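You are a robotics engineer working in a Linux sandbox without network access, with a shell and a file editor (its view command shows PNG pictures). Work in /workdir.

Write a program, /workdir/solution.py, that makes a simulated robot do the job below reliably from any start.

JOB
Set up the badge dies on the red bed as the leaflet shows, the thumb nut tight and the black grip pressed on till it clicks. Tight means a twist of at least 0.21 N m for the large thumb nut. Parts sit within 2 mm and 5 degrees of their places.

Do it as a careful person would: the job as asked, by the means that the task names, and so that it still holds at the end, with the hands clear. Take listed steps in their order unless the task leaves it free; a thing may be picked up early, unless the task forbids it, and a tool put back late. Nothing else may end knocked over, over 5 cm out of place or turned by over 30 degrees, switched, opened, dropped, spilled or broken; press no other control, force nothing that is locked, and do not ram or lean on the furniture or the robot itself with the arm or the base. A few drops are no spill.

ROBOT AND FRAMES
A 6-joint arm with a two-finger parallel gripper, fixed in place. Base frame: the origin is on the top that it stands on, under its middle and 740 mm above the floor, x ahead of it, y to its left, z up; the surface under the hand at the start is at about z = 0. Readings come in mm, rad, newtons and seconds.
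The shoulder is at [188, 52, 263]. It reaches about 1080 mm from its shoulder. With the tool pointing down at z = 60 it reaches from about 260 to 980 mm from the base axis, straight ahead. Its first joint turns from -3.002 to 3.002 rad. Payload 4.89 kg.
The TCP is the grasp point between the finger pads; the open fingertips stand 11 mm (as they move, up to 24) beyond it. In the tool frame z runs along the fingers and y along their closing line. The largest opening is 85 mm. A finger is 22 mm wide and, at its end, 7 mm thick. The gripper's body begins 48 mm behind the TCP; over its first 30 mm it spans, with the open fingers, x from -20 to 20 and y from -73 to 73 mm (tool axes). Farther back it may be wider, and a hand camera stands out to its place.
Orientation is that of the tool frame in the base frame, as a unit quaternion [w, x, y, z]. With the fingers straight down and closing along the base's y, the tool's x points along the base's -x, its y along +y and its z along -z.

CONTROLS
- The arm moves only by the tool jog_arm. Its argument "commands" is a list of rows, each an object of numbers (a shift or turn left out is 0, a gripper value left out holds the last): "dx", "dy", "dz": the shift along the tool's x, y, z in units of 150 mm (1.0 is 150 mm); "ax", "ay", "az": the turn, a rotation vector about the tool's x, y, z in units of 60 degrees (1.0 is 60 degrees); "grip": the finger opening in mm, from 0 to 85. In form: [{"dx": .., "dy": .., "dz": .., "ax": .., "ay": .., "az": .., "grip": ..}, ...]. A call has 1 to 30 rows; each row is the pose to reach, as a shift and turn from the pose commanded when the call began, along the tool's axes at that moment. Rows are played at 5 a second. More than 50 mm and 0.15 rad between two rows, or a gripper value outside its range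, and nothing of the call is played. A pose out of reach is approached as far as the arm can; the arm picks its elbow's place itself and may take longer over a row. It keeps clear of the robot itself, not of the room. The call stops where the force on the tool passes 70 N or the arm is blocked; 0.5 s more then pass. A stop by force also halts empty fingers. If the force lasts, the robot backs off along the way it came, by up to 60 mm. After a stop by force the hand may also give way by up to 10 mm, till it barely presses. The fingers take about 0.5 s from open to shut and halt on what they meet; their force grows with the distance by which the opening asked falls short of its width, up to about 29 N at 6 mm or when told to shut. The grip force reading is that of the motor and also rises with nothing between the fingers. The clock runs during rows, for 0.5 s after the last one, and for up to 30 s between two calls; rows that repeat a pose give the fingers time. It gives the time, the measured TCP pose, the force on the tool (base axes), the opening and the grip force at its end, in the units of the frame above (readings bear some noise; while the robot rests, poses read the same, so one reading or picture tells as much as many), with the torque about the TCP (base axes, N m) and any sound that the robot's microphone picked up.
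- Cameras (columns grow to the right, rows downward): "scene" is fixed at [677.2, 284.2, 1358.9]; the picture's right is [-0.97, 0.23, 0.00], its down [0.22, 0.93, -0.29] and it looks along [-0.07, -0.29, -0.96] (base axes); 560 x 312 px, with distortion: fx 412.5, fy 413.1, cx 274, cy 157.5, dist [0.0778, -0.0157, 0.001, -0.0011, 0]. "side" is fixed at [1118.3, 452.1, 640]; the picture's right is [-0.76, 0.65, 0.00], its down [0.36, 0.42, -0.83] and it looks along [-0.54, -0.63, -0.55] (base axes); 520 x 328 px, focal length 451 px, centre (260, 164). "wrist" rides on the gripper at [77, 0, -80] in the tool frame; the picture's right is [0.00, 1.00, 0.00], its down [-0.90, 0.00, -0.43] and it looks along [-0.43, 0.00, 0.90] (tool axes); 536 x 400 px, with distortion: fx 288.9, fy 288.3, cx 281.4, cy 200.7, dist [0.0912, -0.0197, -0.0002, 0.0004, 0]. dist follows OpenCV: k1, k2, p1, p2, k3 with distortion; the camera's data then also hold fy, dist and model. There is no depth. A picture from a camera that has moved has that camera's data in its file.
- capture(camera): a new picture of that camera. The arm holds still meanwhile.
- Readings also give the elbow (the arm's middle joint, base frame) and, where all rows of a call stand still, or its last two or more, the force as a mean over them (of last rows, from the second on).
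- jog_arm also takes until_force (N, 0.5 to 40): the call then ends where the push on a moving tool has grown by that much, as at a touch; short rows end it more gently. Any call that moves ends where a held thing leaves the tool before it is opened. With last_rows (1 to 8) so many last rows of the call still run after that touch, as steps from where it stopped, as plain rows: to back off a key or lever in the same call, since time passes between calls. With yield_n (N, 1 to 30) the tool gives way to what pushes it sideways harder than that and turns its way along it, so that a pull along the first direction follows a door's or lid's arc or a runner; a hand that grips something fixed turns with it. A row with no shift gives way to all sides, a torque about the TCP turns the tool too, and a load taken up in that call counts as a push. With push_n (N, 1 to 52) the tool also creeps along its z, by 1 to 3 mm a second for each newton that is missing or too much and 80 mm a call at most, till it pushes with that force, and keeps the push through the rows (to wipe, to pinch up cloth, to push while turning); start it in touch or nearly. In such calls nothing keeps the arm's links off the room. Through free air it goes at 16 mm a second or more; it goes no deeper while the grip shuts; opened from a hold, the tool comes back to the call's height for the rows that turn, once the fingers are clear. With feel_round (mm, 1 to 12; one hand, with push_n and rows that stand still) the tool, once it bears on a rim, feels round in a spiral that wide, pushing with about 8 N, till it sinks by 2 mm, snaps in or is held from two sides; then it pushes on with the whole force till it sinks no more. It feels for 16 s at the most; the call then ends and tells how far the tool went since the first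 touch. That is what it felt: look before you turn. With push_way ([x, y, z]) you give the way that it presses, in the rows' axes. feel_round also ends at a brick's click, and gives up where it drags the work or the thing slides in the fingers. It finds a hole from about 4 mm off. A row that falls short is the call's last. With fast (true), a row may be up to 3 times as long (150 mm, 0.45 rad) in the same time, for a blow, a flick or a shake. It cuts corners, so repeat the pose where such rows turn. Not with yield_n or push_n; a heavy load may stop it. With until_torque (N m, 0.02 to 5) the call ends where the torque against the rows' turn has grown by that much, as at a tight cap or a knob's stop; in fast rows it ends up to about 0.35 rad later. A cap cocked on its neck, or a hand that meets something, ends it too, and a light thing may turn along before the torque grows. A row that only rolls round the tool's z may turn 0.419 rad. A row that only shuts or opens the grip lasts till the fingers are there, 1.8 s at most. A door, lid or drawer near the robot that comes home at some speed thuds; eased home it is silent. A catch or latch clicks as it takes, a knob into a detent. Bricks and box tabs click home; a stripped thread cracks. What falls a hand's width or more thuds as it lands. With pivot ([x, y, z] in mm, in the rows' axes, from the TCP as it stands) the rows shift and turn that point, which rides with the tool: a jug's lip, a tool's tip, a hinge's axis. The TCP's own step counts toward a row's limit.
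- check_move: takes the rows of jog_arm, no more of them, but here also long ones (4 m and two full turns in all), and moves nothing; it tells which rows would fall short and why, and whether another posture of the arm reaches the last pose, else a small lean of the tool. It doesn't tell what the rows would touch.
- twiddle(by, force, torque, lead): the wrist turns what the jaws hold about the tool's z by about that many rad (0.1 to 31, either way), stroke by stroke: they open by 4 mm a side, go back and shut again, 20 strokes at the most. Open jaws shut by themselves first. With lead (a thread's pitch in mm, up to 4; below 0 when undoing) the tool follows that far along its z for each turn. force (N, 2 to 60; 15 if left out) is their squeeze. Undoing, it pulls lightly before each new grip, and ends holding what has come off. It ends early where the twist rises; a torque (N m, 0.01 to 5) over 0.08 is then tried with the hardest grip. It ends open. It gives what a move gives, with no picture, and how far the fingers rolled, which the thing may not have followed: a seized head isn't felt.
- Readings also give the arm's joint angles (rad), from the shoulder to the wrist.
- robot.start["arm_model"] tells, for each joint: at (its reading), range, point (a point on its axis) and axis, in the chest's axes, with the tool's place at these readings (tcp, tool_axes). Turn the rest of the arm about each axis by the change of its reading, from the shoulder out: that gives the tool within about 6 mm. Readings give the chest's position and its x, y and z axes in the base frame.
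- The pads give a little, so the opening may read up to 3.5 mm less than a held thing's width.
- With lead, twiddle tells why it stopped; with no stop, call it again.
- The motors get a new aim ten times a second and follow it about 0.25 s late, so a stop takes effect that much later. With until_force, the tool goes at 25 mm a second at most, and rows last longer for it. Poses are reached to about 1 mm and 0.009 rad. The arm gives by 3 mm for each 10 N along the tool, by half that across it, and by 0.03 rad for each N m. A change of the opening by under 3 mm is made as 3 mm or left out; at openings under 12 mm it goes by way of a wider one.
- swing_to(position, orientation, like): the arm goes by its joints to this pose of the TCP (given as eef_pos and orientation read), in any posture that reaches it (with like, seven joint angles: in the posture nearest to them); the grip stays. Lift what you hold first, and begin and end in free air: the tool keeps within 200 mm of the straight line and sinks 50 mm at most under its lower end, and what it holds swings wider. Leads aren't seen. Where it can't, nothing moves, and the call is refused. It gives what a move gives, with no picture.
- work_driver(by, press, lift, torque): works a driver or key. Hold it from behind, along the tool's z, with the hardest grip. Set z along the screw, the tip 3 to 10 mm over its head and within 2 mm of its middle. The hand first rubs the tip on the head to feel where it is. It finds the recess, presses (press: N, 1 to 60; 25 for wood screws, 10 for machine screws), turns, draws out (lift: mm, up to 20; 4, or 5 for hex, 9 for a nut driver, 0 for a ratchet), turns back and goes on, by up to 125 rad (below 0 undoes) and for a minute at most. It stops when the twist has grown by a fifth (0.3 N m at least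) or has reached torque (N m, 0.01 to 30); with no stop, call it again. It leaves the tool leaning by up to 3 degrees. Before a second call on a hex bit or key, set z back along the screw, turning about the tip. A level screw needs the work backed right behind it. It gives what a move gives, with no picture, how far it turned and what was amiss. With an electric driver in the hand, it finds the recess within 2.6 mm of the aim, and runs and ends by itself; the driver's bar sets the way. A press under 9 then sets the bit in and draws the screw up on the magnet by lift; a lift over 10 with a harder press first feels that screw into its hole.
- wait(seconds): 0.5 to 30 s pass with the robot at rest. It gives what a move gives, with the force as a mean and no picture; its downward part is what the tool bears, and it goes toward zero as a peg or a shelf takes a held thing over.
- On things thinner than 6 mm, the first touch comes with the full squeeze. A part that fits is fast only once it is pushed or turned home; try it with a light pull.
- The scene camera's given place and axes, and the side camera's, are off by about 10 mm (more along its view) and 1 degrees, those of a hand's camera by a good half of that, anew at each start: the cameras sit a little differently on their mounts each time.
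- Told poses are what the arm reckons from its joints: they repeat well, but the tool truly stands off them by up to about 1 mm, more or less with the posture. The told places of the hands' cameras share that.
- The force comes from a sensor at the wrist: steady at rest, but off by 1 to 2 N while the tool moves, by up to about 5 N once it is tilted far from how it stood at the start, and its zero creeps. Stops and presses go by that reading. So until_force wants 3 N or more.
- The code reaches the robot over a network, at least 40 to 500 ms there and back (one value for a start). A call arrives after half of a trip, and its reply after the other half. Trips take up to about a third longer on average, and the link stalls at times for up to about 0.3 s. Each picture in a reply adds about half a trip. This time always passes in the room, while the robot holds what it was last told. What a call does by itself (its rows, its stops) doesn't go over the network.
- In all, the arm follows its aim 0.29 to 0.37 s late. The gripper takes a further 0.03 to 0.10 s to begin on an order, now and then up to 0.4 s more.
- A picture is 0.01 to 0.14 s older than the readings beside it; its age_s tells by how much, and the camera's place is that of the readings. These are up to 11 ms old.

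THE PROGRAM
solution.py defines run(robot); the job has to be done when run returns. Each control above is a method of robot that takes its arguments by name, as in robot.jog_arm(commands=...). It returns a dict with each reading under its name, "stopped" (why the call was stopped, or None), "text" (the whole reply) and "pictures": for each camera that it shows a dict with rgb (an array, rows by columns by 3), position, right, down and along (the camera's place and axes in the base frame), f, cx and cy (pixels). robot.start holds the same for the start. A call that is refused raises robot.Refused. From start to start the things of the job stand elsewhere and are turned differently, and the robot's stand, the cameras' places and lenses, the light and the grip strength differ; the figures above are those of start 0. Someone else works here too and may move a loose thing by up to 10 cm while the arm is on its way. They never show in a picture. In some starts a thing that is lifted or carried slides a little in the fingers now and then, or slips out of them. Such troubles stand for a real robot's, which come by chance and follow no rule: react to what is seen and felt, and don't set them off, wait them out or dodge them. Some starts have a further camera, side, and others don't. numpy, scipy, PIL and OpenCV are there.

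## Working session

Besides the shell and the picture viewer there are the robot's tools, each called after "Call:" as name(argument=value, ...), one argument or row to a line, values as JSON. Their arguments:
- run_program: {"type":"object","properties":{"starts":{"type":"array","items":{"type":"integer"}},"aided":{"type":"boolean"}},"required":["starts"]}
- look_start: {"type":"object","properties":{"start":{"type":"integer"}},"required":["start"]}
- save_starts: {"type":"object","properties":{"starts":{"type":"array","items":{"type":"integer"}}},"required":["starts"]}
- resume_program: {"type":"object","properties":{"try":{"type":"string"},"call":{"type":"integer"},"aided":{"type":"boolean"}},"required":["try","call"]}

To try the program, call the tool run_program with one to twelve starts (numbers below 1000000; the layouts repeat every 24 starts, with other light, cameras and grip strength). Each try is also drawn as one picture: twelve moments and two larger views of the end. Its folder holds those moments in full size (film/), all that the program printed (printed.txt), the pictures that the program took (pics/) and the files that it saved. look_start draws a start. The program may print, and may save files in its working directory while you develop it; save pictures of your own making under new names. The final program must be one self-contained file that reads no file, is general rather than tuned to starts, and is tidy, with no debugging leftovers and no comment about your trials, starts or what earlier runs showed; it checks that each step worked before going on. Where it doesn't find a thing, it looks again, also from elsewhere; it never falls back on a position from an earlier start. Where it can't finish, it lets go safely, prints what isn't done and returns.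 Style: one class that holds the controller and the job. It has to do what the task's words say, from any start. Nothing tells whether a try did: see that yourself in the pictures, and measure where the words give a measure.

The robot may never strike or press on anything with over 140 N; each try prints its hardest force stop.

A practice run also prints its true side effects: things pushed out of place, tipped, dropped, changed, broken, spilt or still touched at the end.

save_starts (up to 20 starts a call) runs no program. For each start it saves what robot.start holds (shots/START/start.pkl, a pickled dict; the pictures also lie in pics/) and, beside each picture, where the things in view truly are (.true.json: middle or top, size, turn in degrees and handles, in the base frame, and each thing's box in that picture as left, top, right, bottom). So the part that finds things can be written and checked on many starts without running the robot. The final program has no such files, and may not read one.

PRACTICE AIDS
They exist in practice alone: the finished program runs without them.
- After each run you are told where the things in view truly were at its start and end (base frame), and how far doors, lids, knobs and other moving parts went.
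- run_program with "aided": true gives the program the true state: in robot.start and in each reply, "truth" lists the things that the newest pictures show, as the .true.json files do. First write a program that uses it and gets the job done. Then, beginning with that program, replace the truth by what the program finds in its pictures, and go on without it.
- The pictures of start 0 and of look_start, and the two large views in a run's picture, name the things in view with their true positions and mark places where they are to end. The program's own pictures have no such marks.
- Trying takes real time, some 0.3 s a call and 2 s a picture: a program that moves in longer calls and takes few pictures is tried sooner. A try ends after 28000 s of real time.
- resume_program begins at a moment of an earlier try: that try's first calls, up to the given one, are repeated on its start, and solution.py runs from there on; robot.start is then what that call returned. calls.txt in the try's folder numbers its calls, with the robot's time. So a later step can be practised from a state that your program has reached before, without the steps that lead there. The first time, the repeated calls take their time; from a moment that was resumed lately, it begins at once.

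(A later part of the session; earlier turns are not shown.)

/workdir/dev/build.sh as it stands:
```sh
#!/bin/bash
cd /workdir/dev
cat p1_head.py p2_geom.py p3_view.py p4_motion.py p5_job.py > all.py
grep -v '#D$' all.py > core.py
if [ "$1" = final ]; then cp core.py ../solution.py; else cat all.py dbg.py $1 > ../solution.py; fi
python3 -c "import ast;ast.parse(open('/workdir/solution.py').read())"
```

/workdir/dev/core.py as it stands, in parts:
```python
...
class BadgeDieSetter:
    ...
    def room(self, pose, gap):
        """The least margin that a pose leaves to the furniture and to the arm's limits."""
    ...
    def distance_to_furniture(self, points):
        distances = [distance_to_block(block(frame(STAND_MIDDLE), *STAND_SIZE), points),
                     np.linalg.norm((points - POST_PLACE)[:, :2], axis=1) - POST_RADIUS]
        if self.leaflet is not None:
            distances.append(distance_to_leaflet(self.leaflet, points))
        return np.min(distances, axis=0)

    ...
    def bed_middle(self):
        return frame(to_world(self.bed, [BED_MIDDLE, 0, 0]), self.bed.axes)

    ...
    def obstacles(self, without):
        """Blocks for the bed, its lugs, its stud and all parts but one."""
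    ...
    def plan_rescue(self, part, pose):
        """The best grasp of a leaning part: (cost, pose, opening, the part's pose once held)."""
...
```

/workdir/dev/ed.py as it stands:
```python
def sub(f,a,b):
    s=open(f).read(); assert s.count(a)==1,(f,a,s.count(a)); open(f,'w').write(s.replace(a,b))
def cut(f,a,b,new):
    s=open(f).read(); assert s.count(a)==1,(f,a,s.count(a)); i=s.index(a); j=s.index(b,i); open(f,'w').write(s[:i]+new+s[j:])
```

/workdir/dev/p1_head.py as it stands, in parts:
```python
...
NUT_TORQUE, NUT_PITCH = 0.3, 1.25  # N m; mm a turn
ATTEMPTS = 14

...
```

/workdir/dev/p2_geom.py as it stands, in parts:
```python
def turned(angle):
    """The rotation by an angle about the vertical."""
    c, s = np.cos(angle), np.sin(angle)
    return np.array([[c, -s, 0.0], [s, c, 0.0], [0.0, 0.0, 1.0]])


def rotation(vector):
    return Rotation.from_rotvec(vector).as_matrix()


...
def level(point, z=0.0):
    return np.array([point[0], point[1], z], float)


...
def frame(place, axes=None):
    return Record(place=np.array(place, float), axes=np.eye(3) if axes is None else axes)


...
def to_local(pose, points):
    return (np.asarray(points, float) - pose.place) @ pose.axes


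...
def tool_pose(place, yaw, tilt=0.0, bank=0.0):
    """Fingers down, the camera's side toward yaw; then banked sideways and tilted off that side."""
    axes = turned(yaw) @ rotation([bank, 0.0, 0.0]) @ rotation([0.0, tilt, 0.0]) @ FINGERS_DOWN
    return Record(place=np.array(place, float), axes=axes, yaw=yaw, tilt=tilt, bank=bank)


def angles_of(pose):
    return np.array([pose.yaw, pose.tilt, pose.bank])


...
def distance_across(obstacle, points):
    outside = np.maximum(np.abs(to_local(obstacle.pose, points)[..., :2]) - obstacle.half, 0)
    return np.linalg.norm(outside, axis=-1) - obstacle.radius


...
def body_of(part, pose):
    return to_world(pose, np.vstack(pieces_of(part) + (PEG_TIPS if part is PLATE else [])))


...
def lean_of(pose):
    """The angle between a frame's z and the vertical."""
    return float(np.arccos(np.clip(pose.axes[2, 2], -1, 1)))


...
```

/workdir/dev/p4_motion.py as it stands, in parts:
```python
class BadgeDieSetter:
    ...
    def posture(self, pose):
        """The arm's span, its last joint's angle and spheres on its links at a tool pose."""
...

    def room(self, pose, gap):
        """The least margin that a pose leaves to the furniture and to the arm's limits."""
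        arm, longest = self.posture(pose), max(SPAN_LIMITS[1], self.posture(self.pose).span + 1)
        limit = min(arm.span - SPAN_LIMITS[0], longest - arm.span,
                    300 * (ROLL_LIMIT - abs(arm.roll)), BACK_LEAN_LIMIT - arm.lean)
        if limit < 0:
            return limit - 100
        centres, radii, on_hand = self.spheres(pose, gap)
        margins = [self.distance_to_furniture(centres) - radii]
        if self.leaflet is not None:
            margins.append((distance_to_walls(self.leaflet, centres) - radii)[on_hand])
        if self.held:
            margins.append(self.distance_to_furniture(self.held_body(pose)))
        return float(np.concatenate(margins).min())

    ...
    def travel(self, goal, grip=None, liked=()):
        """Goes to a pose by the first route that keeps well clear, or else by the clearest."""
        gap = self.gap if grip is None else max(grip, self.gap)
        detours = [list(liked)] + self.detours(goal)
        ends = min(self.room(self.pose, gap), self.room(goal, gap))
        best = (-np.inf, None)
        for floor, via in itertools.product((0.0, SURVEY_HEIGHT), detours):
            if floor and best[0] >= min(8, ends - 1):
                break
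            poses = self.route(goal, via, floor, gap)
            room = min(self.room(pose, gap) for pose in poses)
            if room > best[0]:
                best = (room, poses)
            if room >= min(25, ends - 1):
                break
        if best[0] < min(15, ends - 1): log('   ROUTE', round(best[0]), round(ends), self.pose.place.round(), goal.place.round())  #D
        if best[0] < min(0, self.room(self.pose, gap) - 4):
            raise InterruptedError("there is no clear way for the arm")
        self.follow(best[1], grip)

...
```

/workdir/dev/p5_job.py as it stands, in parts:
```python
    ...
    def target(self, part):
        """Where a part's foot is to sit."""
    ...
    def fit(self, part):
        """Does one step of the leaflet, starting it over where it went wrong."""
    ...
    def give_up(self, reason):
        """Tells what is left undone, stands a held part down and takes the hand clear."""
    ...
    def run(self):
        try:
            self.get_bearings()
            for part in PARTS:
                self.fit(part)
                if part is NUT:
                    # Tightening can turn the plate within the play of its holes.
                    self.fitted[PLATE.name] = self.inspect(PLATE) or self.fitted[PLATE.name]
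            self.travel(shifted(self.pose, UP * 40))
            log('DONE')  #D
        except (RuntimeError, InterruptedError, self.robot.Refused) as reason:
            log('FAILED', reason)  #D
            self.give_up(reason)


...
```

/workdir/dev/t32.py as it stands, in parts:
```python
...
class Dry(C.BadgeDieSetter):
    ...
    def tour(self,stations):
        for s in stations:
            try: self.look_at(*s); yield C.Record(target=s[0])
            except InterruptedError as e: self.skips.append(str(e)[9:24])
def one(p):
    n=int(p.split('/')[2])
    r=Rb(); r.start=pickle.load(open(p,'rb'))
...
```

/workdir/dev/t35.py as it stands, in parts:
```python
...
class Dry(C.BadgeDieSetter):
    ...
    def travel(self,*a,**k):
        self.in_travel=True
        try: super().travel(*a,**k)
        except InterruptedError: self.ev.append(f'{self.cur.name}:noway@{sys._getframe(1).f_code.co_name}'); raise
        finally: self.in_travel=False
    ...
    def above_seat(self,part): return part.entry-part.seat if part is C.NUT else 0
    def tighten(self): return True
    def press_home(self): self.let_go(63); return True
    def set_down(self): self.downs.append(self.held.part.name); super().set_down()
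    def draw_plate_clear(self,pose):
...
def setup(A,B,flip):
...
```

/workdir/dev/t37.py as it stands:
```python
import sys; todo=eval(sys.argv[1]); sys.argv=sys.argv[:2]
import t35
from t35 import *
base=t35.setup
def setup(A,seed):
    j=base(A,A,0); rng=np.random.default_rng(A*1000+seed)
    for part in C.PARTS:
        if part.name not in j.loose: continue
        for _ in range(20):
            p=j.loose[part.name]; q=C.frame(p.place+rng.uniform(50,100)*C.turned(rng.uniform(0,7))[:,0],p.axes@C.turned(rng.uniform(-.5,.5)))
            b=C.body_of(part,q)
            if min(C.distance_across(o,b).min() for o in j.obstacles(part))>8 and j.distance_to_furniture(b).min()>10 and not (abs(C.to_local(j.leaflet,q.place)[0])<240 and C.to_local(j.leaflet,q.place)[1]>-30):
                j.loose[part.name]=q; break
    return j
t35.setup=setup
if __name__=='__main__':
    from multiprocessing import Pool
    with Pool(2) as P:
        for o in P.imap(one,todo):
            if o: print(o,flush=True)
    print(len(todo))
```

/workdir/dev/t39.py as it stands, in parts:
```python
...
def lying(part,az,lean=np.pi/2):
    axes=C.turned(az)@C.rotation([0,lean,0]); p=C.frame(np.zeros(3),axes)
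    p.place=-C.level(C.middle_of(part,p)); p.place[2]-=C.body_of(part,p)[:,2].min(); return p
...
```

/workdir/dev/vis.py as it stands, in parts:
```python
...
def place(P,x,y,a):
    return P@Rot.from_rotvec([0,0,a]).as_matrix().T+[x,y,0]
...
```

```bash
cd /workdir/dev && python3 - <<'E'
from ed import sub
sub('p5_job.py','''        except (RuntimeError, InterruptedError, self.robot.Refused) as reason:
''','''        except Exception as reason:  # whatever stops the job, the hand has to end safe
''')
E
./build.sh; cat > t41.py <<'E'
import sys, traceback
import t35
from t35 import *
from t39 import lying
class Fuzz(Dry):
    lost=False
    def follow(self,poses,grip=None,**o):
        if self.held and not self.lost and self.rng.random()<0.1:
            self.pose=poses[self.rng.integers(len(poses))]; self.tool=C.frame(self.pose.place,self.pose.axes); part=self.held.part
            for k in range(200):
                if part is C.PLATE:
                    ax=C.turned(self.pose.yaw+self.rng.normal(0,.3))@C.rotation([self.rng.choice([0,0,.5,1.57,3.14]),0,0]); p=C.frame(np.zeros(3),ax); p.place[2]-=C.body_of(part,p)[:,2].min()
                else: p=lying(part,self.rng.uniform(0,6.28),self.rng.choice([0,1.57,1.57,0 if part.reversible or part is C.GRIP else 3.14]))
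                p.place=p.place+C.level(self.pose.place+self.rng.normal(0,25+k,3)); b=C.body_of(part,p)
                if min(C.distance_across(o,b).min() for o in self.obstacles(part))>0 and self.distance_to_furniture(b).min()>0: break
            self.true[part.name]=p; self.lost=True; self.drops+=1
            raise InterruptedError('left')
        return super().follow(poses,grip,**o)
    def set_grip(self,g):
        if self.lost: self.gap=g; self.lost=False
        else: super().set_grip(g)
    def relocate(self,part,*a): self.cur=part; return super().relocate(part,*a)
    def set_down(self):
        part=self.held.part; super().set_down(); self.true[part.name]={**self.fallen,**self.loose}[part.name]
    def find_fallen(self,part): return self.true.get(part.name) or self.fallen[part.name]
    def search(self,part): return part.name in self.loose
    def draw_plate_clear(self,pose):
        fell='plate' in self.fallen; super().draw_plate_clear(pose)
        if fell: self.true['plate']=self.loose.pop('plate')
t35.Dry=Fuzz
def one(a):
    j=t35.setup(a[0],a[0],0); j.rng=np.random.default_rng(a[1]*24+a[0]); j.true={}; j.drops=0; out=[]
    for part in C.PARTS:
        if part.name not in {**j.loose,**j.fallen}: j.fitted[part.name]=j.target(part); continue
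        try: j.fit(part)
        except RuntimeError as e:
            p=j.true.get(part.name) or j.loose[part.name]
            out.append(f'FAIL {e} {p.place} lean {np.degrees(C.lean_of(p)):.0f} bed {C.to_local(j.bed_middle(),p.place)} leaf {C.to_local(j.leaflet,p.place)} {j.ev[-2:]}')
            try: j.give_up(e)
            except Exception: out.append(traceback.format_exc())
            break
        except Exception: out.append(traceback.format_exc()); break
    return j.drops,(f'{a} '+' '.join(out) if out else '')
if __name__=='__main__':
    from multiprocessing import Pool
    n=0
    with Pool(2) as P:
        for d,o in P.imap(one,eval(sys.argv[1])):
            n+=d
            if o: print(o,flush=True)
    print('drops',n)
E
time OMP_NUM_THREADS=1 timeout 560 python3 t41.py "[(b,s) for s in range(2) for b in range(24)]" | grep -v ^Stopped
```

```text
(0, 0) FAIL the thumb nut could not be fitted [ 554. -264.    0.] lean 0 bed [ 13. 105.   0.] leaf [  -9. -118.    0.] ['thumb nut:noway@set_down', 'thumb nut:noway@carry_near']
(1, 0) FAIL the thumb nut could not be fitted [ 564. -129.   15.] lean 180 bed [ -16. -134.   15.] leaf [-107. -352.   15.] ['thumb nut:noway@set_down', 'thumb nut:noway@set_down']
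(2, 0) FAIL the thumb nut could not be fitted [595. -89.   0.] lean 0 bed [ -38. -108.    0.] leaf [-118. -326.    0.] ['thumb nut:noway@carry_near', 'thumb nut:noway@carry_near']
(3, 0) FAIL the thumb nut could not be fitted [ 579. -153.    0.] lean 0 bed [ -36. -108.    0.] leaf [ -24. -319.    0.] ['plate:noway@carry_near', 'thumb nut:noway@set_down']
(4, 0) FAIL the thumb nut could not be fitted [578. -54.   0.] lean 0 bed [ -32. -119.    0.] leaf [ -46. -329.    0.] ['thumb nut:noway@set_down', 'thumb nut:noway@carry_near']
(5, 0) FAIL the thumb nut could not be fitted [ 628. -231.    0.] lean 0 bed [  42. -106.    0.] leaf [-100. -325.    0.] ['nylon collar:noway@carry_near', 'thumb nut:noway@set_down']
(6, 0) FAIL the thumb nut could not be fitted [ 276. -729.    0.] lean 0 bed [144. 100.   0.] leaf [ 208. -125.    0.] ['thumb nut:noway@carry_near']
(7, 0) FAIL the thumb nut could not be fitted [ 513. -307.   15.] lean 90 bed [ 8. 92. 15.] leaf [  57. -143.   15.] ['thumb nut:noway@set_down', 'thumb nut:noway@set_down']
(8, 0) FAIL the thumb nut could not be fitted [480. -76.   0.] lean 0 bed [  17. -108.    0.] leaf [  74. -322.    0.] ['thumb nut:noway@set_down']
(10, 0) FAIL the thumb nut could not be fitted [ 579. -179.    0.] lean 0 bed [ -23. -107.    0.] leaf [  56. -283.    0.] ['thumb nut:noway@carry_near']
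(12, 0) FAIL the thumb nut could not be fitted [512. -45.  15.] lean 90 bed [ 22. -90.  15.] leaf [ -10. -272.   15.] ['thumb nut:noway@carry_near']
(13, 0) FAIL the thumb nut could not be fitted [597.  -8.   0.] lean 0 bed [ -30. -117.    0.] leaf [  26. -343.    0.] ['nylon collar:noway@carry_near', 'thumb nut:noway@carry_near']
(14, 0) FAIL the thumb nut could not be fitted [ 515. -154.    0.] lean 0 bed [  12. -119.    0.] leaf [ 127. -304.    0.] ['thumb nut:noway@set_down', 'thumb nut:noway@set_down']
(15, 0) FAIL the thumb nut could not be fitted [640. -69.   0.] lean 0 bed [ -84. -114.    0.] leaf [-191. -308.    0.] []
(16, 0) FAIL the thumb nut could not be fitted [ 524. -121.   15.] lean 90 bed [ 12. -65.  15.] leaf [ -11. -285.   15.] ['thumb nut:noway@set_down', 'thumb nut:noway@carry_near']
(17, 0) FAIL the thumb nut could not be fitted [ 497. -123.    0.] lean 0 bed [  16. -120.    0.] leaf [   7. -325.    0.] ['thumb nut:noway@set_down']
(18, 0) FAIL the thumb nut could not be fitted [684. -45.   0.] lean 0 bed [-117. -108.    0.] leaf [-164. -321.    0.] ['draw']
(19, 0) FAIL the thumb nut could not be fitted [ 574. -141.    0.] lean 0 bed [ -39. -108.    0.] leaf [  -7. -271.    0.] []
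(20, 0) FAIL the thumb nut could not be fitted [ 592. -114.   15.] lean 90 bed [ -35. -107.   15.] leaf [ -20. -308.   15.] ['thumb nut:noway@set_down', 'thumb nut:noway@carry_near']
(21, 0) FAIL the thumb nut could not be fitted [492. -74.   0.] lean 0 bed [  22. -107.    0.] leaf [   7. -334.    0.] ['thumb nut:noway@set_down', 'thumb nut:noway@set_down']
(22, 0) FAIL the thumb nut could not be fitted [ 511. -123.    0.] lean 0 bed [  30. -120.    0.] leaf [  95. -334.    0.] ['thumb nut:noway@set_down', 'thumb nut:noway@set_down']
(23, 0) FAIL the thumb nut could not be fitted [ 707. -271.    0.] lean 0 bed [-138.  107.    0.] leaf [-133. -112.    0.] ['thumb nut:noway@carry_near']
(0, 1) FAIL the thumb nut could not be fitted [ 569. -264.    0.] lean 0 bed [ -2. 105.   0.] leaf [ -24. -117.    0.] ['thumb nut:noway@carry_near', 'thumb nut:noway@carry_near']
(1, 1) FAIL the thumb nut could not be fitted [ 570. -157.    0.] lean 0 bed [ -24. -107.    0.] leaf [-115. -324.    0.] []
(2, 1) FAIL the thumb nut could not be fitted [580. -89.   0.] lean 0 bed [ -23. -107.    0.] leaf [-103. -326.    0.] ['thumb nut:noway@set_down', 'thumb nut:noway@carry_near']
(3, 1) FAIL the thumb nut could not be fitted [ 579. -153.    0.] lean 0 bed [ -36. -108.    0.] leaf [ -24. -319.    0.] ['thumb nut:noway@set_down']
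(4, 1) FAIL the thumb nut could not be fitted [ 471. -295.    0.] lean 0 bed [ 79. 120.   0.] leaf [ 79. -97.   0.] ['thumb nut:noway@set_down', 'thumb nut:noway@set_down']
(5, 1) FAIL the thumb nut could not be fitted [553. -21.   0.] lean 0 bed [-27. 106.   0.] leaf [-155. -109.    0.] ['plate:noway@carry_near', 'thumb nut:noway@carry_near']
(6, 1) FAIL the thumb nut could not be fitted [ 266. -509.   15.] lean 180 bed [-76.  75.  15.] leaf [ -11. -147.   15.] ['thumb nut:noway@set_down', 'thumb nut:noway@carry_near']
(7, 1) FAIL the thumb nut could not be fitted [ 518. -334.    0.] lean 0 bed [  2. 120.   0.] leaf [  52. -115.    0.] ['thumb nut:noway@carry_near', 'thumb nut:noway@carry_near']
(8, 1) FAIL the thumb nut could not be fitted [525. -61.   0.] lean 0 bed [ -29. -117.    0.] leaf [  28. -332.    0.] ['thumb nut:noway@set_down']
(10, 1) FAIL the thumb nut could not be fitted [ 594. -164.    0.] lean 0 bed [ -37. -123.    0.] leaf [  41. -299.    0.] ['plate:noway@carry_near', 'thumb nut:noway@carry_near']
(12, 1) FAIL the thumb nut could not be fitted [507. -29.   0.] lean 0 bed [  26. -106.    0.] leaf [  -8. -289.    0.] ['thumb nut:noway@set_down']
(13, 1) FAIL the thumb nut could not be fitted [ 616. -225.    0.] lean 0 bed [-22. 101.   0.] leaf [  26. -125.    0.] ['plate:noway@carry_near', 'thumb nut:noway@set_down']
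(14, 1) FAIL the thumb nut could not be fitted [ 510. -196.   15.] lean 90 bed [ 13. -77.  15.] leaf [ 122. -263.   15.] ['thumb nut:noway@carry_near']
(15, 1) FAIL the thumb nut could not be fitted [ 544. -258.   15.] lean 90 bed [27. 68. 15.] leaf [ -59. -142.   15.] []
(16, 1) FAIL the thumb nut could not be fitted [ 571. -290.    0.] lean 0 bed [-21. 107.   0.] leaf [ -28. -110.    0.] []
(17, 1) FAIL the thumb nut could not be fitted [ 512. -348.    0.] lean 0 bed [ -0. 105.   0.] leaf [  -8. -100.    0.] ['thumb nut:noway@carry_near']
(18, 1) FAIL the thumb nut could not be fitted [563. -62.  15.] lean 180 bed [   5. -105.   15.] leaf [ -42. -322.   15.] ['thumb nut:noway@carry_near', 'thumb nut:noway@set_down']
(19, 1) FAIL the thumb nut could not be fitted [ 599. -177.   15.] lean 90 bed [-65. -74.  15.] leaf [ -33. -237.   15.] []
(20, 1) FAIL the thumb nut could not be fitted [566. -94.  15.] lean 90 bed [ -10. -128.   15.] leaf [   8. -325.   15.] ['thumb nut:noway@set_down', 'thumb nut:noway@set_down']
(21, 1) FAIL the thumb nut could not be fitted [ 717. -134.    0.] lean 0 bed [-198.  -31.    0.] leaf [-206. -241.    0.] ['thumb nut:noway@carry_near']
(22, 1) FAIL the thumb nut could not be fitted [ 511. -123.    0.] lean 0 bed [  30. -120.    0.] leaf [  95. -334.    0.] ['thumb nut:noway@set_down', 'thumb nut:noway@carry_near']
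(23, 1) FAIL the thumb nut could not be fitted [ 587. -286.    0.] lean 0 bed [-17. 108.   0.] leaf [ -12. -111.    0.] ['thumb nut:noway@set_down']
drops 280
real	3m41.505s
user	7m15.925s
sys	0m0.227s
```

```bash
cd /workdir/dev && python3 - <<'E'
from ed import sub
sub('t35.py','''    def tighten(self): return True
''','''    def tighten(self): return True
    def start_thread(self,o): super().start_thread(o); return True
''')
sub('t35.py',"        except InterruptedError: self.ev.append(f'{self.cur.name}:noway@{sys._getframe(1).f_code.co_name}'); raise","""        except InterruptedError as e:
            if str(e)!='left': self.ev.append(f'{self.cur.name}:noway@{sys._getframe(1).f_code.co_name}')
            raise""")
E
time OMP_NUM_THREADS=1 timeout 570 python3 t41.py "[(b,s) for s in range(2) for b in range(24)]" | grep -v ^Stopped | head -20
```

```text
drops 211
real	3m5.444s
user	6m3.905s
sys	0m0.265s
```

```bash
cd /workdir/dev && time OMP_NUM_THREADS=1 timeout 1500 python3 t41.py "[(b,s) for s in range(2,12) for b in range(24)]" | grep -v ^Stopped | head -30
```

```text
Still running in the background as job /tmp/bash_jobs.1000/f76586545821 (pid 11582).
```

```bash
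cat /tmp/bash_jobs.1000/f76586545821/stdout | cut -c1-260
```

```text
(7, 3) FAIL the plate could not be fitted [ 526. -147.    0.] lean 0 bed [ -9. -67.   0.] leaf [  39. -302.    0.] ['draw']
(21, 4) FAIL the black grip could not be fitted [477. -74.   0.] lean 0 bed [  37. -108.    0.] leaf [  22. -336.    0.] []
(16, 5) FAIL the nylon collar could not be fitted [ 514. -245.    0.] lean 0 bed [32. 58.  0.] leaf [  20. -164.    0.] []
(2, 6) FAIL the flat die could not be fitted [ 610. -314.    0.] lean 0 bed [-68. 116.   0.] leaf [-131. -100.    0.] []
(7, 6) FAIL the thumb nut could not be fitted [ 548. -319.    0.] lean 0 bed [-28. 106.   0.] leaf [  21. -129.    0.] []
(10, 6) FAIL the thumb nut could not be fitted [ 579. -179.    0.] lean 0 bed [ -23. -107.    0.] leaf [  56. -283.    0.] []
(4, 8) FAIL the thumb nut could not be fitted [578. -54.   0.] lean 0 bed [ -32. -119.    0.] leaf [ -46. -329.    0.] []
(9, 8) FAIL the black grip could not be fitted [ 446. -136.    0.] lean 0 bed [128. -31.   0.] leaf [ 156. -246.    0.] ['black grip:noway@hover_over', 'black grip:noway@hover_over']
(16, 8) FAIL the cupped die could not be fitted [ 481. -305.    0.] lean 0 bed [ 70. 114.   0.] leaf [  63. -111.    0.] []
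(0, 10) FAIL the thumb nut could not be fitted [700. -22.  15.] lean 90 bed [-128. -139.   15.] leaf [-166. -352.   15.] []
(2, 10) FAIL the green ring could not be fitted [ 399. -227.    0.] lean 0 bed [149.  44.   0.] leaf [  79. -188.    0.] []
(18, 10) FAIL the cupped die could not be fitted [549. -45.   0.] lean 0 bed [  17. -123.    0.] leaf [ -30. -341.    0.] []
(3, 11) FAIL the nylon collar could not be fitted [ 534. -391.   11.] lean 90 bed [-11. 132.  11.] leaf [ 23. -81.  11.] []
(22, 11) FAIL the thumb nut could not be fitted [ 511. -123.    0.] lean 0 bed [  30. -120.    0.] leaf [  95. -334.    0.] []
drops 1145
```

```bash
cd /workdir/dev && cat > t42.py <<'E'
import t41,t35
from t41 import *
old=Fuzz.travel
def travel(self,goal,*a,**k):
    try: return old(self,goal,*a,**k)
    except InterruptedError as e:
        if str(e)!='left':
            g=max(k.get('grip') or 0,self.gap)
            print(self.cur.name,self.pose.place,np.round(C.angles_of(self.pose),2).tolist(),round(self.room(self.pose,g),1),'->',goal.place,np.round(C.angles_of(goal),2).tolist(),round(self.room(goal,g),1),round(self.room(goal,k.get('grip') or g),1),g,k)
        raise
Fuzz.travel=travel
print(t41.one((9,8)))
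E
python3 t42.py | cut -c1-220 | head -8
```

```text
black grip [ 486. -154.   85.] [2.72, 0.0, 0.0] 156.3 -> [ 439. -133.   65.] [2.72, 0.45, 0.0] 87.1 87.1 85.0 {'grip': 36.8}
black grip [ 486. -154.   85.] [2.72, 0.0, 0.0] 156.3 -> [ 439. -133.   65.] [2.72, 0.45, 0.0] 87.1 87.1 85.0 {'grip': 36.8}
black grip [ 486. -154.   85.] [2.72, 0.0, 0.0] 156.3 -> [ 439. -133.   65.] [2.72, 0.45, 0.0] 87.1 87.1 85.0 {'grip': 36.8}
black grip [ 486. -154.   85.] [2.72, 0.0, 0.0] 156.3 -> [ 439. -133.   65.] [2.72, 0.45, 0.0] 87.1 87.1 85.0 {'grip': 36.8}
black grip [ 486. -154.   85.] [2.72, 0.0, 0.0] 156.3 -> [ 439. -133.   65.] [2.72, 0.45, 0.0] 87.1 87.1 85.0 {'grip': 36.8}
black grip [ 486. -154.   85.] [2.72, 0.0, 0.0] 156.3 -> [ 439. -133.   65.] [2.72, 0.45, 0.0] 87.1 87.1 85.0 {'grip': 36.8}
black grip [ 486. -154.   85.] [2.72, 0.0, 0.0] 156.3 -> [ 439. -133.   65.] [2.72, 0.45, 0.0] 87.1 87.1 85.0 {'grip': 36.8}
black grip [ 486. -154.   85.] [2.72, 0.0, 0.0] 156.3 -> [ 439. -133.   65.] [2.72, 0.45, 0.0] 87.1 87.1 85.0 {'grip': 36.8}
```

```bash
cd /workdir/dev && python3 - <<'E'
from t35 import *
j=setup(9,9,0)
for z in range(33,120,10):
    a=j.posture(C.tool_pose([439,-133,z],2.72,0.45)); print(z,round(a.span,1),round(a.lean,1),round(a.roll,2))
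E
python3 - <<'E'
from ed import sub
sub('p4_motion.py','''    def room(self, pose, gap):
        """The least margin that a pose leaves to the furniture and to the arm's limits."""''','''    def room(self, pose, gap, leeway=0.0):
        """The margin that a pose leaves to the furniture; far below zero past the arm's limits."""''')
sub('p4_motion.py','if limit < 0:','if limit < -leeway:')
sub('p4_motion.py','room = min(self.room(pose, gap) for pose in poses)','room = min(self.room(pose, gap, leeway=5) for pose in poses)')
sub('p1_head.py','ATTEMPTS = 14','ATTEMPTS = 20')
E
./build.sh; python3 t42.py | cut -c1-220 | head -8
```

```text
33 182.5 -272.5 -0.33
43 179.8 -254.6 -0.33
53 177.7 -235.4 -0.33
63 176.0 -215.2 -0.33
73 175.0 -194.1 -0.33
83 174.5 -172.1 -0.33
93 174.6 -149.6 -0.33
103 175.3 -126.7 -0.33
113 176.5 -103.7 -0.33
(12, '')
```

```bash
cd /workdir/dev && export OMP_NUM_THREADS=1; timeout 250 python3 t35.py "[(b,b,0) for b in range(24)]+[((b*7+3)%24,b,b%2) for b in range(24)]" | cut -c1-250; timeout 300 python3 t37.py "[(b,s) for s in range(3) for b in range(24)]" | cut -c1-250; ./build.sh final; python3 lint.py; awk 'length>100' ../solution.py; wc -l ../solution.py
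```

```text
unused ['__init__']
kw unused set()
1839 ../solution.pymultiprocessing.pool.RemoteTraceback: 
"""
Traceback (most recent call last):
  File "/workdir/dev/t35.py", line 68, in one
    try: j.fit(part)
         ~~~~~^^^^^^
  File "/workdir/dev/core.py", line 1805, in fit
    self.rescue(part)
    ~~~~~~~~~~~^^^^^^
  File "/workdir/dev/core.py", line 1630, in rescue
    pose = self.find_fallen(part)
  File "/workdir/dev/core.py", line 1328, in find_fallen
    for rough, views in self.sightings(part):
                        ~~~~~~~~~~~~~~^^^^^^
  File "/workdir/dev/core.py", line 1301, in sightings
    for view in map(self.without_furniture, self.sweep(last)):
                ~~~^^^^^^^^^^^^^^^^^^^^^^^^^^^^^^^^^^^^^^^^^^
  File "/workdir/dev/core.py", line 1244, in without_furniture
    view = Record(**{**vars(view), "clear": view.clear.copy()})
                                            ^^^^^^^^^^
AttributeError: 'types.SimpleNamespace' object has no attribute 'clear'
"""

The above exception was the direct cause of the following exception:

Traceback (most recent call last):
  File "/workdir/dev/t35.py", line 80, in <module>
    for o in P.imap(one,todo):
             ~~~~~~^^^^^^^^^^
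AttributeError: 'types.SimpleNamespace' object has no attribute 'clear'
multiprocessing.pool.RemoteTraceback: 
"""
Traceback (most recent call last):
  File "/workdir/dev/t35.py", line 68, in one
    try: j.fit(part)
         ~~~~~^^^^^^
  File "/workdir/dev/core.py", line 1805, in fit
    self.rescue(part)
    ~~~~~~~~~~~^^^^^^
  File "/workdir/dev/core.py", line 1630, in rescue
    pose = self.find_fallen(part)
  File "/workdir/dev/core.py", line 1328, in find_fallen
    for rough, views in self.sightings(part):
                        ~~~~~~~~~~~~~~^^^^^^
  File "/workdir/dev/core.py", line 1301, in sightings
    for view in map(self.without_furniture, self.sweep(last)):
                ~~~^^^^^^^^^^^^^^^^^^^^^^^^^^^^^^^^^^^^^^^^^^
  File "/workdir/dev/core.py", line 1244, in without_furniture
    view = Record(**{**vars(view), "clear": view.clear.copy()})
                                            ^^^^^^^^^^
AttributeError: 'types.SimpleNamespace' object has no attribute 'clear'
"""

The above exception was the direct cause of the following exception:

Traceback (most recent call last):
  File "/workdir/dev/t37.py", line 19, in <module>
    for o in P.imap(one,todo):
             ~~~~~~^^^^^^^^^^
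AttributeError: 'types.SimpleNamespace' object has no attribute 'clear'
```

```bash
cd /workdir/dev && python3 - <<'E'
from ed import sub
sub('t35.py','''    def tighten(self): return True
''','''    def tighten(self): return True
    def find_fallen(self,part): return self.fallen[part.name]
    def relocate(self,part,pose,limit):
        self.cur=part; c,g,_,_=self.plan_rescue(part,pose); r=super().relocate(part,pose,limit)
        if r: self.ev.append(f'reloc {part.name} {limit+12:.0f}>{c:.0f} t{g.tilt:.1f} b{g.bank:.1f} {pose.place[:2]} leaf{C.to_local(self.leaflet,pose.place)[:2]}')
        return r
''')
E
export OMP_NUM_THREADS=1; timeout 250 python3 t35.py "[(b,b,0) for b in range(24)]+[((b*7+3)%24,b,b%2) for b in range(24)]" | cut -c1-250; timeout 300 python3 t37.py "[(b,s) for s in range(3) for b in range(24)]" | cut -c1-250
```

```text
(21, 6, 0) ['reloc plate 21>7 t0.0 b0.0 [  83. -629.] leaf[ 119. -323.]'] []
46 of 48
(6, 0) ['reloc nylon collar 30>7 t-0.9 b0.0 [ -18. -329.] leaf[-176. -440.]'] []
72
```

```bash
cd /workdir/dev && ./build.sh final && cp ../solution.py good_063.py
```

```text
(no output)
```

Call:
run_program(
  starts=[5016,5017,5018,5019,5020,5021,5022,5023,5024,5025,5026,5027],
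)

```text
start 5016: the program ran to its end; ended at 510 s after 213 calls; force stops 0; side effects: none; picture: runs/063_start5016/film.png
truly, at the start (base frame, mm): die plate middle [503.0, -287.0, 12.0], turned 19.0 degrees; nylon collar middle [701.0, -259.0, 6.0], turned 95.0 degrees; flat die middle [337.0, -214.0, 13.0], turned 134.0 degrees; blue die ring middle [745.0, -93.0, 8.0], turned -92.0 degrees; cupped die middle [832.0, -364.0, 13.0], turned -19.0 degrees; green die ring middle [571.0, -66.0, 8.0], turned 117.0 degrees; large thumb nut middle [836.0, -31.0, 8.0], turned -16.0 degrees; plate grip middle [431.0, -69.0, 13.0], turned 178.0 degrees; leaflet middle [547.0, -479.0, 133.0], turned -177.0 degrees
truly, at the end (base frame, mm): die plate middle [568.0, -159.0, 28.0], turned 179.0 degrees; nylon collar middle [581.0, -159.0, 34.0], turned 95.0 degrees; flat die middle [645.0, -160.0, 41.0], turned 134.0 degrees; blue die ring middle [645.0, -161.0, 42.0], turned -92.0 degrees; cupped die middle [518.0, -158.0, 41.0], turned -19.0 degrees; green die ring middle [518.0, -158.0, 42.0], turned 72.0 degrees; large thumb nut middle [581.0, -159.0, 47.0], turned -104.0 degrees; plate grip middle [474.0, -157.0, 41.0], turned 178.0 degrees; leaflet middle [547.0, -479.0, 133.0], turned -177.0 degrees

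start 5017: the program ran to its end; ended at 523 s after 198 calls; force stops 0; side effects: none; picture: runs/063_start5017/film.png
truly, at the start (base frame, mm): die plate middle [519.0, -380.0, 12.0], turned -15.0 degrees; nylon collar middle [806.0, -172.0, 6.0], turned 33.0 degrees; flat die middle [246.0, -287.0, 13.0], turned 112.0 degrees; blue die ring middle [714.0, -388.0, 8.0], turned 83.0 degrees; cupped die middle [914.0, -231.0, 13.0], turned 115.0 degrees; green die ring middle [324.0, -287.0, 8.0], turned -6.0 degrees; large thumb nut middle [803.0, -92.0, 8.0], turned 171.0 degrees; plate grip middle [250.0, -352.0, 13.0], turned 37.0 degrees
truly, at the end (base frame, mm): die plate middle [538.0, -262.0, 28.0], turned 177.0 degrees; nylon collar middle [551.0, -263.0, 34.0], turned 33.0 degrees; flat die middle [616.0, -266.0, 41.0], turned 113.0 degrees; blue die ring middle [616.0, -267.0, 42.0], turned 83.0 degrees; cupped die middle [488.0, -259.0, 41.0], turned 115.0 degrees; green die ring middle [488.0, -259.0, 42.0], turned -6.0 degrees; large thumb nut middle [552.0, -262.0, 47.0], turned 114.0 degrees; plate grip middle [445.0, -257.0, 41.0], turned 37.0 degrees; leaflet middle [427.0, -567.0, 133.0], turned 176.0 degrees

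start 5018: the program ran to its end; ended at 536 s after 212 calls; force stops 0; side effects: none; picture: runs/063_start5018/film.png
truly, at the start (base frame, mm): die plate middle [456.0, -323.0, 12.0], turned 164.0 degrees; nylon collar middle [880.0, -224.0, 6.0], turned -169.0 degrees; flat die middle [234.0, -240.0, 13.0], turned 118.0 degrees; blue die ring middle [706.0, -286.0, 8.0], turned -104.0 degrees; cupped die middle [704.0, -160.0, 13.0], turned 30.0 degrees; green die ring middle [268.0, -337.0, 8.0], turned 75.0 degrees; large thumb nut middle [773.0, -364.0, 8.0], turned -72.0 degrees; plate grip middle [342.0, -126.0, 13.0], turned 164.0 degrees
truly, at the end (base frame, mm): die plate middle [548.0, -193.0, 28.0], turned 176.0 degrees; nylon collar middle [562.0, -194.0, 34.0], turned -169.0 degrees; flat die middle [625.0, -199.0, 41.0], turned 148.0 degrees; blue die ring middle [625.0, -199.0, 42.0], turned -106.0 degrees; cupped die middle [497.0, -190.0, 41.0], turned 14.0 degrees; green die ring middle [497.0, -191.0, 42.0], turned 73.0 degrees; large thumb nut middle [562.0, -194.0, 47.0], turned -180.0 degrees; plate grip middle [454.0, -187.0, 41.0], turned 165.0 degrees; leaflet middle [470.0, -511.0, 133.0], turned -180.0 degrees

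start 5019: the program ran to its end; ended at 498 s after 203 calls; force stops 0; side effects: none; picture: runs/063_start5019/film.png
truly, at the start (base frame, mm): die plate middle [396.0, -382.0, 12.0], turned -9.0 degrees; nylon collar middle [826.0, -368.0, 6.0], turned -46.0 degrees; flat die middle [493.0, -135.0, 13.0], turned 20.0 degrees; blue die ring middle [607.0, -367.0, 8.0], turned 32.0 degrees; cupped die middle [762.0, -174.0, 13.0], turned -47.0 degrees; green die ring middle [358.0, -171.0, 8.0], turned 59.0 degrees; large thumb nut middle [773.0, -295.0, 8.0], turned 137.0 degrees; plate grip middle [322.0, -310.0, 13.0], turned 124.0 degrees; leaflet middle [558.0, -566.0, 133.0], turned 179.0 degrees
truly, at the end (base frame, mm): die plate middle [533.0, -258.0, 28.0], turned 175.0 degrees; nylon collar middle [546.0, -259.0, 34.0], turned -47.0 degrees; flat die middle [610.0, -265.0, 41.0], turned 21.0 degrees; blue die ring middle [610.0, -266.0, 42.0], turned 32.0 degrees; cupped die middle [483.0, -253.0, 41.0], turned -47.0 degrees; green die ring middle [482.0, -254.0, 42.0], turned 60.0 degrees; large thumb nut middle [546.0, -259.0, 47.0], turned 94.0 degrees; plate grip middle [439.0, -250.0, 41.0], turned 124.0 degrees; leaflet middle [558.0, -566.0, 133.0], turned 179.0 degrees

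start 5020: the program ran to its end; ended at 494 s after 221 calls; force stops 0; side effects: none; picture: runs/063_start5020/film.png
truly, at the start (base frame, mm): die plate middle [483.0, -293.0, 12.0], turned 156.0 degrees; nylon collar middle [754.0, -100.0, 6.0], turned 83.0 degrees; flat die middle [307.0, -296.0, 13.0], turned 78.0 degrees; blue die ring middle [959.0, -245.0, 8.0], turned -154.0 degrees; cupped die middle [790.0, -193.0, 13.0], turned 84.0 degrees; green die ring middle [488.0, -28.0, 8.0], turned 43.0 degrees; large thumb nut middle [893.0, -120.0, 8.0], turned 27.0 degrees; plate grip middle [200.0, -270.0, 13.0], turned -58.0 degrees; leaflet middle [565.0, -483.0, 133.0], turned -175.0 degrees; bead tube middle [0.0, -423.0, 37.0], turned 164.0 degrees
truly, at the end (base frame, mm): die plate middle [546.0, -174.0, 28.0], turned -179.0 degrees; nylon collar middle [561.0, -174.0, 34.0], turned 83.0 degrees; flat die middle [624.0, -172.0, 41.0], turned 79.0 degrees; blue die ring middle [624.0, -172.0, 42.0], turned -154.0 degrees; cupped die middle [496.0, -175.0, 41.0], turned 85.0 degrees; green die ring middle [496.0, -175.0, 42.0], turned 43.0 degrees; large thumb nut middle [561.0, -174.0, 47.0], turned -72.0 degrees; plate grip middle [452.0, -176.0, 41.0], turned -29.0 degrees; leaflet middle [565.0, -483.0, 133.0], turned -175.0 degrees

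start 5021: the program ran to its end; ended at 453 s after 191 calls; force stops 0; side effects: none; picture: runs/063_start5021/film.png
truly, at the start (base frame, mm): die plate middle [624.0, -15.0, 12.0], turned -12.0 degrees; nylon collar middle [353.0, -137.0, 6.0], turned 106.0 degrees; flat die middle [882.0, -68.0, 13.0], turned -19.0 degrees; blue die ring middle [546.0, -274.0, 8.0], turned 133.0 degrees; cupped die middle [467.0, 26.0, 13.0], turned -11.0 degrees; green die ring middle [767.0, -266.0, 8.0], turned 0.0 degrees; large thumb nut middle [388.0, -300.0, 8.0], turned -42.0 degrees; plate grip middle [809.0, 15.0, 13.0], turned -161.0 degrees
truly, at the end (base frame, mm): die plate middle [584.0, -126.0, 28.0], turned 2.0 degrees; nylon collar middle [570.0, -126.0, 33.0], turned 106.0 degrees; flat die middle [506.0, -129.0, 41.0], turned -19.0 degrees; blue die ring middle [506.0, -129.0, 42.0], turned 136.0 degrees; cupped die middle [634.0, -125.0, 41.0], turned -10.0 degrees; green die ring middle [634.0, -125.0, 42.0], turned 0.0 degrees; large thumb nut middle [570.0, -126.0, 46.0], turned -133.0 degrees; plate grip middle [678.0, -124.0, 41.0], turned -162.0 degrees; leaflet middle [684.0, 198.0, 133.0], turned 5.0 degrees

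start 5022: the program ran to its end; ended at 683 s after 282 calls; force stops 0; side effects: none; picture: runs/063_start5022/film.png
truly, at the start (base frame, mm): die plate middle [286.0, -721.0, 12.0], turned -99.0 degrees; nylon collar middle [18.0, -381.0, 6.0], turned -154.0 degrees; flat die middle [189.0, -829.0, 13.0], turned -88.0 degrees; blue die ring middle [366.0, -281.0, 8.0], turned 156.0 degrees; cupped die middle [273.0, -391.0, 13.0], turned -14.0 degrees; green die ring middle [106.0, -514.0, 8.0], turned 108.0 degrees; large thumb nut middle [269.0, -287.0, 8.0], turned 33.0 degrees; plate grip middle [49.0, -756.0, 13.0], turned -136.0 degrees; leaflet middle [511.0, -536.0, 133.0], turned -94.0 degrees
truly, at the end (base frame, mm): die plate middle [186.0, -582.0, 28.0], turned -94.0 degrees; nylon collar middle [187.0, -568.0, 33.0], turned 132.0 degrees; flat die middle [191.0, -505.0, 41.0], turned -84.0 degrees; blue die ring middle [191.0, -505.0, 42.0], turned 156.0 degrees; cupped die middle [182.0, -632.0, 41.0], turned -13.0 degrees; green die ring middle [182.0, -632.0, 42.0], turned 76.0 degrees; large thumb nut middle [187.0, -568.0, 46.0], turned -65.0 degrees; plate grip middle [180.0, -676.0, 41.0], turned -135.0 degrees; leaflet middle [511.0, -536.0, 133.0], turned -94.0 degrees

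start 5023: the program ran to its end; ended at 552 s after 225 calls; force stops 0; side effects: none; picture: runs/063_start5023/film.png
truly, at the start (base frame, mm): die plate middle [492.0, -336.0, 12.0], turned 167.0 degrees; nylon collar middle [670.0, -105.0, 6.0], turned 111.0 degrees; flat die middle [285.0, -392.0, 13.0], turned 131.0 degrees; blue die ring middle [780.0, -281.0, 8.0], turned -91.0 degrees; cupped die middle [846.0, -474.0, 13.0], turned -153.0 degrees; green die ring middle [246.0, -159.0, 8.0], turned -146.0 degrees; large thumb nut middle [659.0, -350.0, 8.0], turned 106.0 degrees; plate grip middle [484.0, -70.0, 13.0], turned 46.0 degrees; leaflet middle [576.0, -545.0, 133.0], turned -178.0 degrees
truly, at the end (base frame, mm): die plate middle [516.0, -214.0, 28.0], turned -179.0 degrees; nylon collar middle [530.0, -213.0, 33.0], turned 110.0 degrees; flat die middle [594.0, -213.0, 41.0], turned 131.0 degrees; blue die ring middle [593.0, -213.0, 42.0], turned -91.0 degrees; cupped die middle [466.0, -215.0, 41.0], turned -168.0 degrees; green die ring middle [466.0, -215.0, 42.0], turned -131.0 degrees; large thumb nut middle [530.0, -214.0, 46.0], turned 50.0 degrees; plate grip middle [422.0, -216.0, 41.0], turned 46.0 degrees; leaflet middle [576.0, -545.0, 133.0], turned -178.0 degrees

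start 5024: the program ran to its end; ended at 510 s after 195 calls; force stops 0; side effects: none; picture: runs/063_start5024/film.png
truly, at the start (base frame, mm): die plate middle [439.0, -81.0, 12.0], turned -160.0 degrees; nylon collar middle [642.0, -246.0, 6.0], turned 64.0 degrees; flat die middle [296.0, -195.0, 13.0], turned 136.0 degrees; blue die ring middle [779.0, -20.0, 8.0], turned 89.0 degrees; cupped die middle [688.0, -178.0, 13.0], turned 124.0 degrees; green die ring middle [380.0, -275.0, 8.0], turned -114.0 degrees; large thumb nut middle [560.0, -253.0, 8.0], turned -6.0 degrees; plate grip middle [476.0, -291.0, 13.0], turned 115.0 degrees; leaflet middle [600.0, -484.0, 133.0], turned -173.0 degrees
truly, at the end (base frame, mm): die plate middle [507.0, -181.0, 28.0], turned -173.0 degrees; nylon collar middle [521.0, -179.0, 34.0], turned 80.0 degrees; flat die middle [584.0, -172.0, 41.0], turned 106.0 degrees; blue die ring middle [584.0, -172.0, 42.0], turned 89.0 degrees; cupped die middle [458.0, -187.0, 41.0], turned 124.0 degrees; green die ring middle [457.0, -187.0, 42.0], turned -114.0 degrees; large thumb nut middle [522.0, -180.0, 47.0], turned -136.0 degrees; plate grip middle [414.0, -192.0, 41.0], turned 115.0 degrees; leaflet middle [600.0, -484.0, 133.0], turned -173.0 degrees

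start 5025: the program ran to its end; ended at 567 s after 249 calls; force stops 0; side effects: none; picture: runs/063_start5025/film.png
truly, at the start (base frame, mm): die plate middle [646.0, -271.0, 12.0], turned -151.0 degrees; nylon collar middle [894.0, -176.0, 6.0], turned -68.0 degrees; flat die middle [323.0, -190.0, 13.0], turned 172.0 degrees; blue die ring middle [765.0, -143.0, 8.0], turned -97.0 degrees; cupped die middle [898.0, -292.0, 13.0], turned -24.0 degrees; green die ring middle [447.0, -298.0, 8.0], turned -61.0 degrees; large thumb nut middle [1019.0, -45.0, 8.0], turned 10.0 degrees; plate grip middle [345.0, -33.0, 13.0], turned 145.0 degrees; leaflet middle [643.0, -455.0, 133.0], turned -174.0 degrees
truly, at the end (base frame, mm): die plate middle [577.0, -154.0, 28.0], turned -174.0 degrees; nylon collar middle [590.0, -153.0, 34.0], turned -68.0 degrees; flat die middle [654.0, -147.0, 41.0], turned 173.0 degrees; blue die ring middle [654.0, -147.0, 42.0], turned -97.0 degrees; cupped die middle [527.0, -160.0, 41.0], turned -24.0 degrees; green die ring middle [526.0, -160.0, 42.0], turned -62.0 degrees; large thumb nut middle [590.0, -153.0, 47.0], turned -89.0 degrees; plate grip middle [483.0, -164.0, 41.0], turned 145.0 degrees; leaflet middle [643.0, -455.0, 133.0], turned -174.0 degrees

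start 5026: the program ran to its end; ended at 460 s after 210 calls; force stops 0; side effects: none; picture: runs/063_start5026/film.png
truly, at the start (base frame, mm): die plate middle [639.0, -138.0, 12.0], turned 157.0 degrees; nylon collar middle [688.0, -347.0, 6.0], turned -163.0 degrees; flat die middle [187.0, -428.0, 13.0], turned 120.0 degrees; blue die ring middle [903.0, -224.0, 8.0], turned -3.0 degrees; cupped die middle [935.0, -385.0, 13.0], turned -136.0 degrees; green die ring middle [414.0, -353.0, 8.0], turned 104.0 degrees; large thumb nut middle [799.0, -311.0, 8.0], turned -164.0 degrees; plate grip middle [331.0, -374.0, 13.0], turned 130.0 degrees
truly, at the end (base frame, mm): die plate middle [547.0, -283.0, 28.0], turned 176.0 degrees; nylon collar middle [560.0, -284.0, 33.0], turned -163.0 degrees; flat die middle [625.0, -288.0, 41.0], turned 120.0 degrees; blue die ring middle [625.0, -289.0, 42.0], turned -3.0 degrees; cupped die middle [497.0, -279.0, 41.0], turned -136.0 degrees; green die ring middle [498.0, -280.0, 42.0], turned 89.0 degrees; large thumb nut middle [560.0, -284.0, 46.0], turned 156.0 degrees; plate grip middle [453.0, -277.0, 41.0], turned 129.0 degrees; leaflet middle [627.0, -561.0, 133.0], turned 179.0 degrees

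start 5027: the program ran to its end; ended at 477 s after 202 calls; force stops 0; side effects: none; picture: runs/063_start5027/film.png
truly, at the start (base frame, mm): die plate middle [360.0, -115.0, 12.0], turned 38.0 degrees; nylon collar middle [581.0, -107.0, 6.0], turned 130.0 degrees; flat die middle [252.0, -267.0, 13.0], turned 21.0 degrees; blue die ring middle [738.0, -318.0, 8.0], turned -96.0 degrees; cupped die middle [762.0, -156.0, 13.0], turned -169.0 degrees; green die ring middle [640.0, -350.0, 8.0], turned -143.0 degrees; large thumb nut middle [930.0, -255.0, 8.0], turned 145.0 degrees; plate grip middle [302.0, -331.0, 13.0], turned 32.0 degrees
truly, at the end (base frame, mm): die plate middle [553.0, -208.0, 28.0], turned 179.0 degrees; nylon collar middle [567.0, -208.0, 33.0], turned 130.0 degrees; flat die middle [631.0, -209.0, 41.0], turned 6.0 degrees; blue die ring middle [630.0, -210.0, 42.0], turned -96.0 degrees; cupped die middle [503.0, -208.0, 41.0], turned -171.0 degrees; green die ring middle [503.0, -208.0, 42.0], turned -158.0 degrees; large thumb nut middle [567.0, -209.0, 46.0], turned 51.0 degrees; plate grip middle [459.0, -207.0, 41.0], turned 33.0 degrees; leaflet middle [539.0, -514.0, 133.0], turned 178.0 degrees
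```

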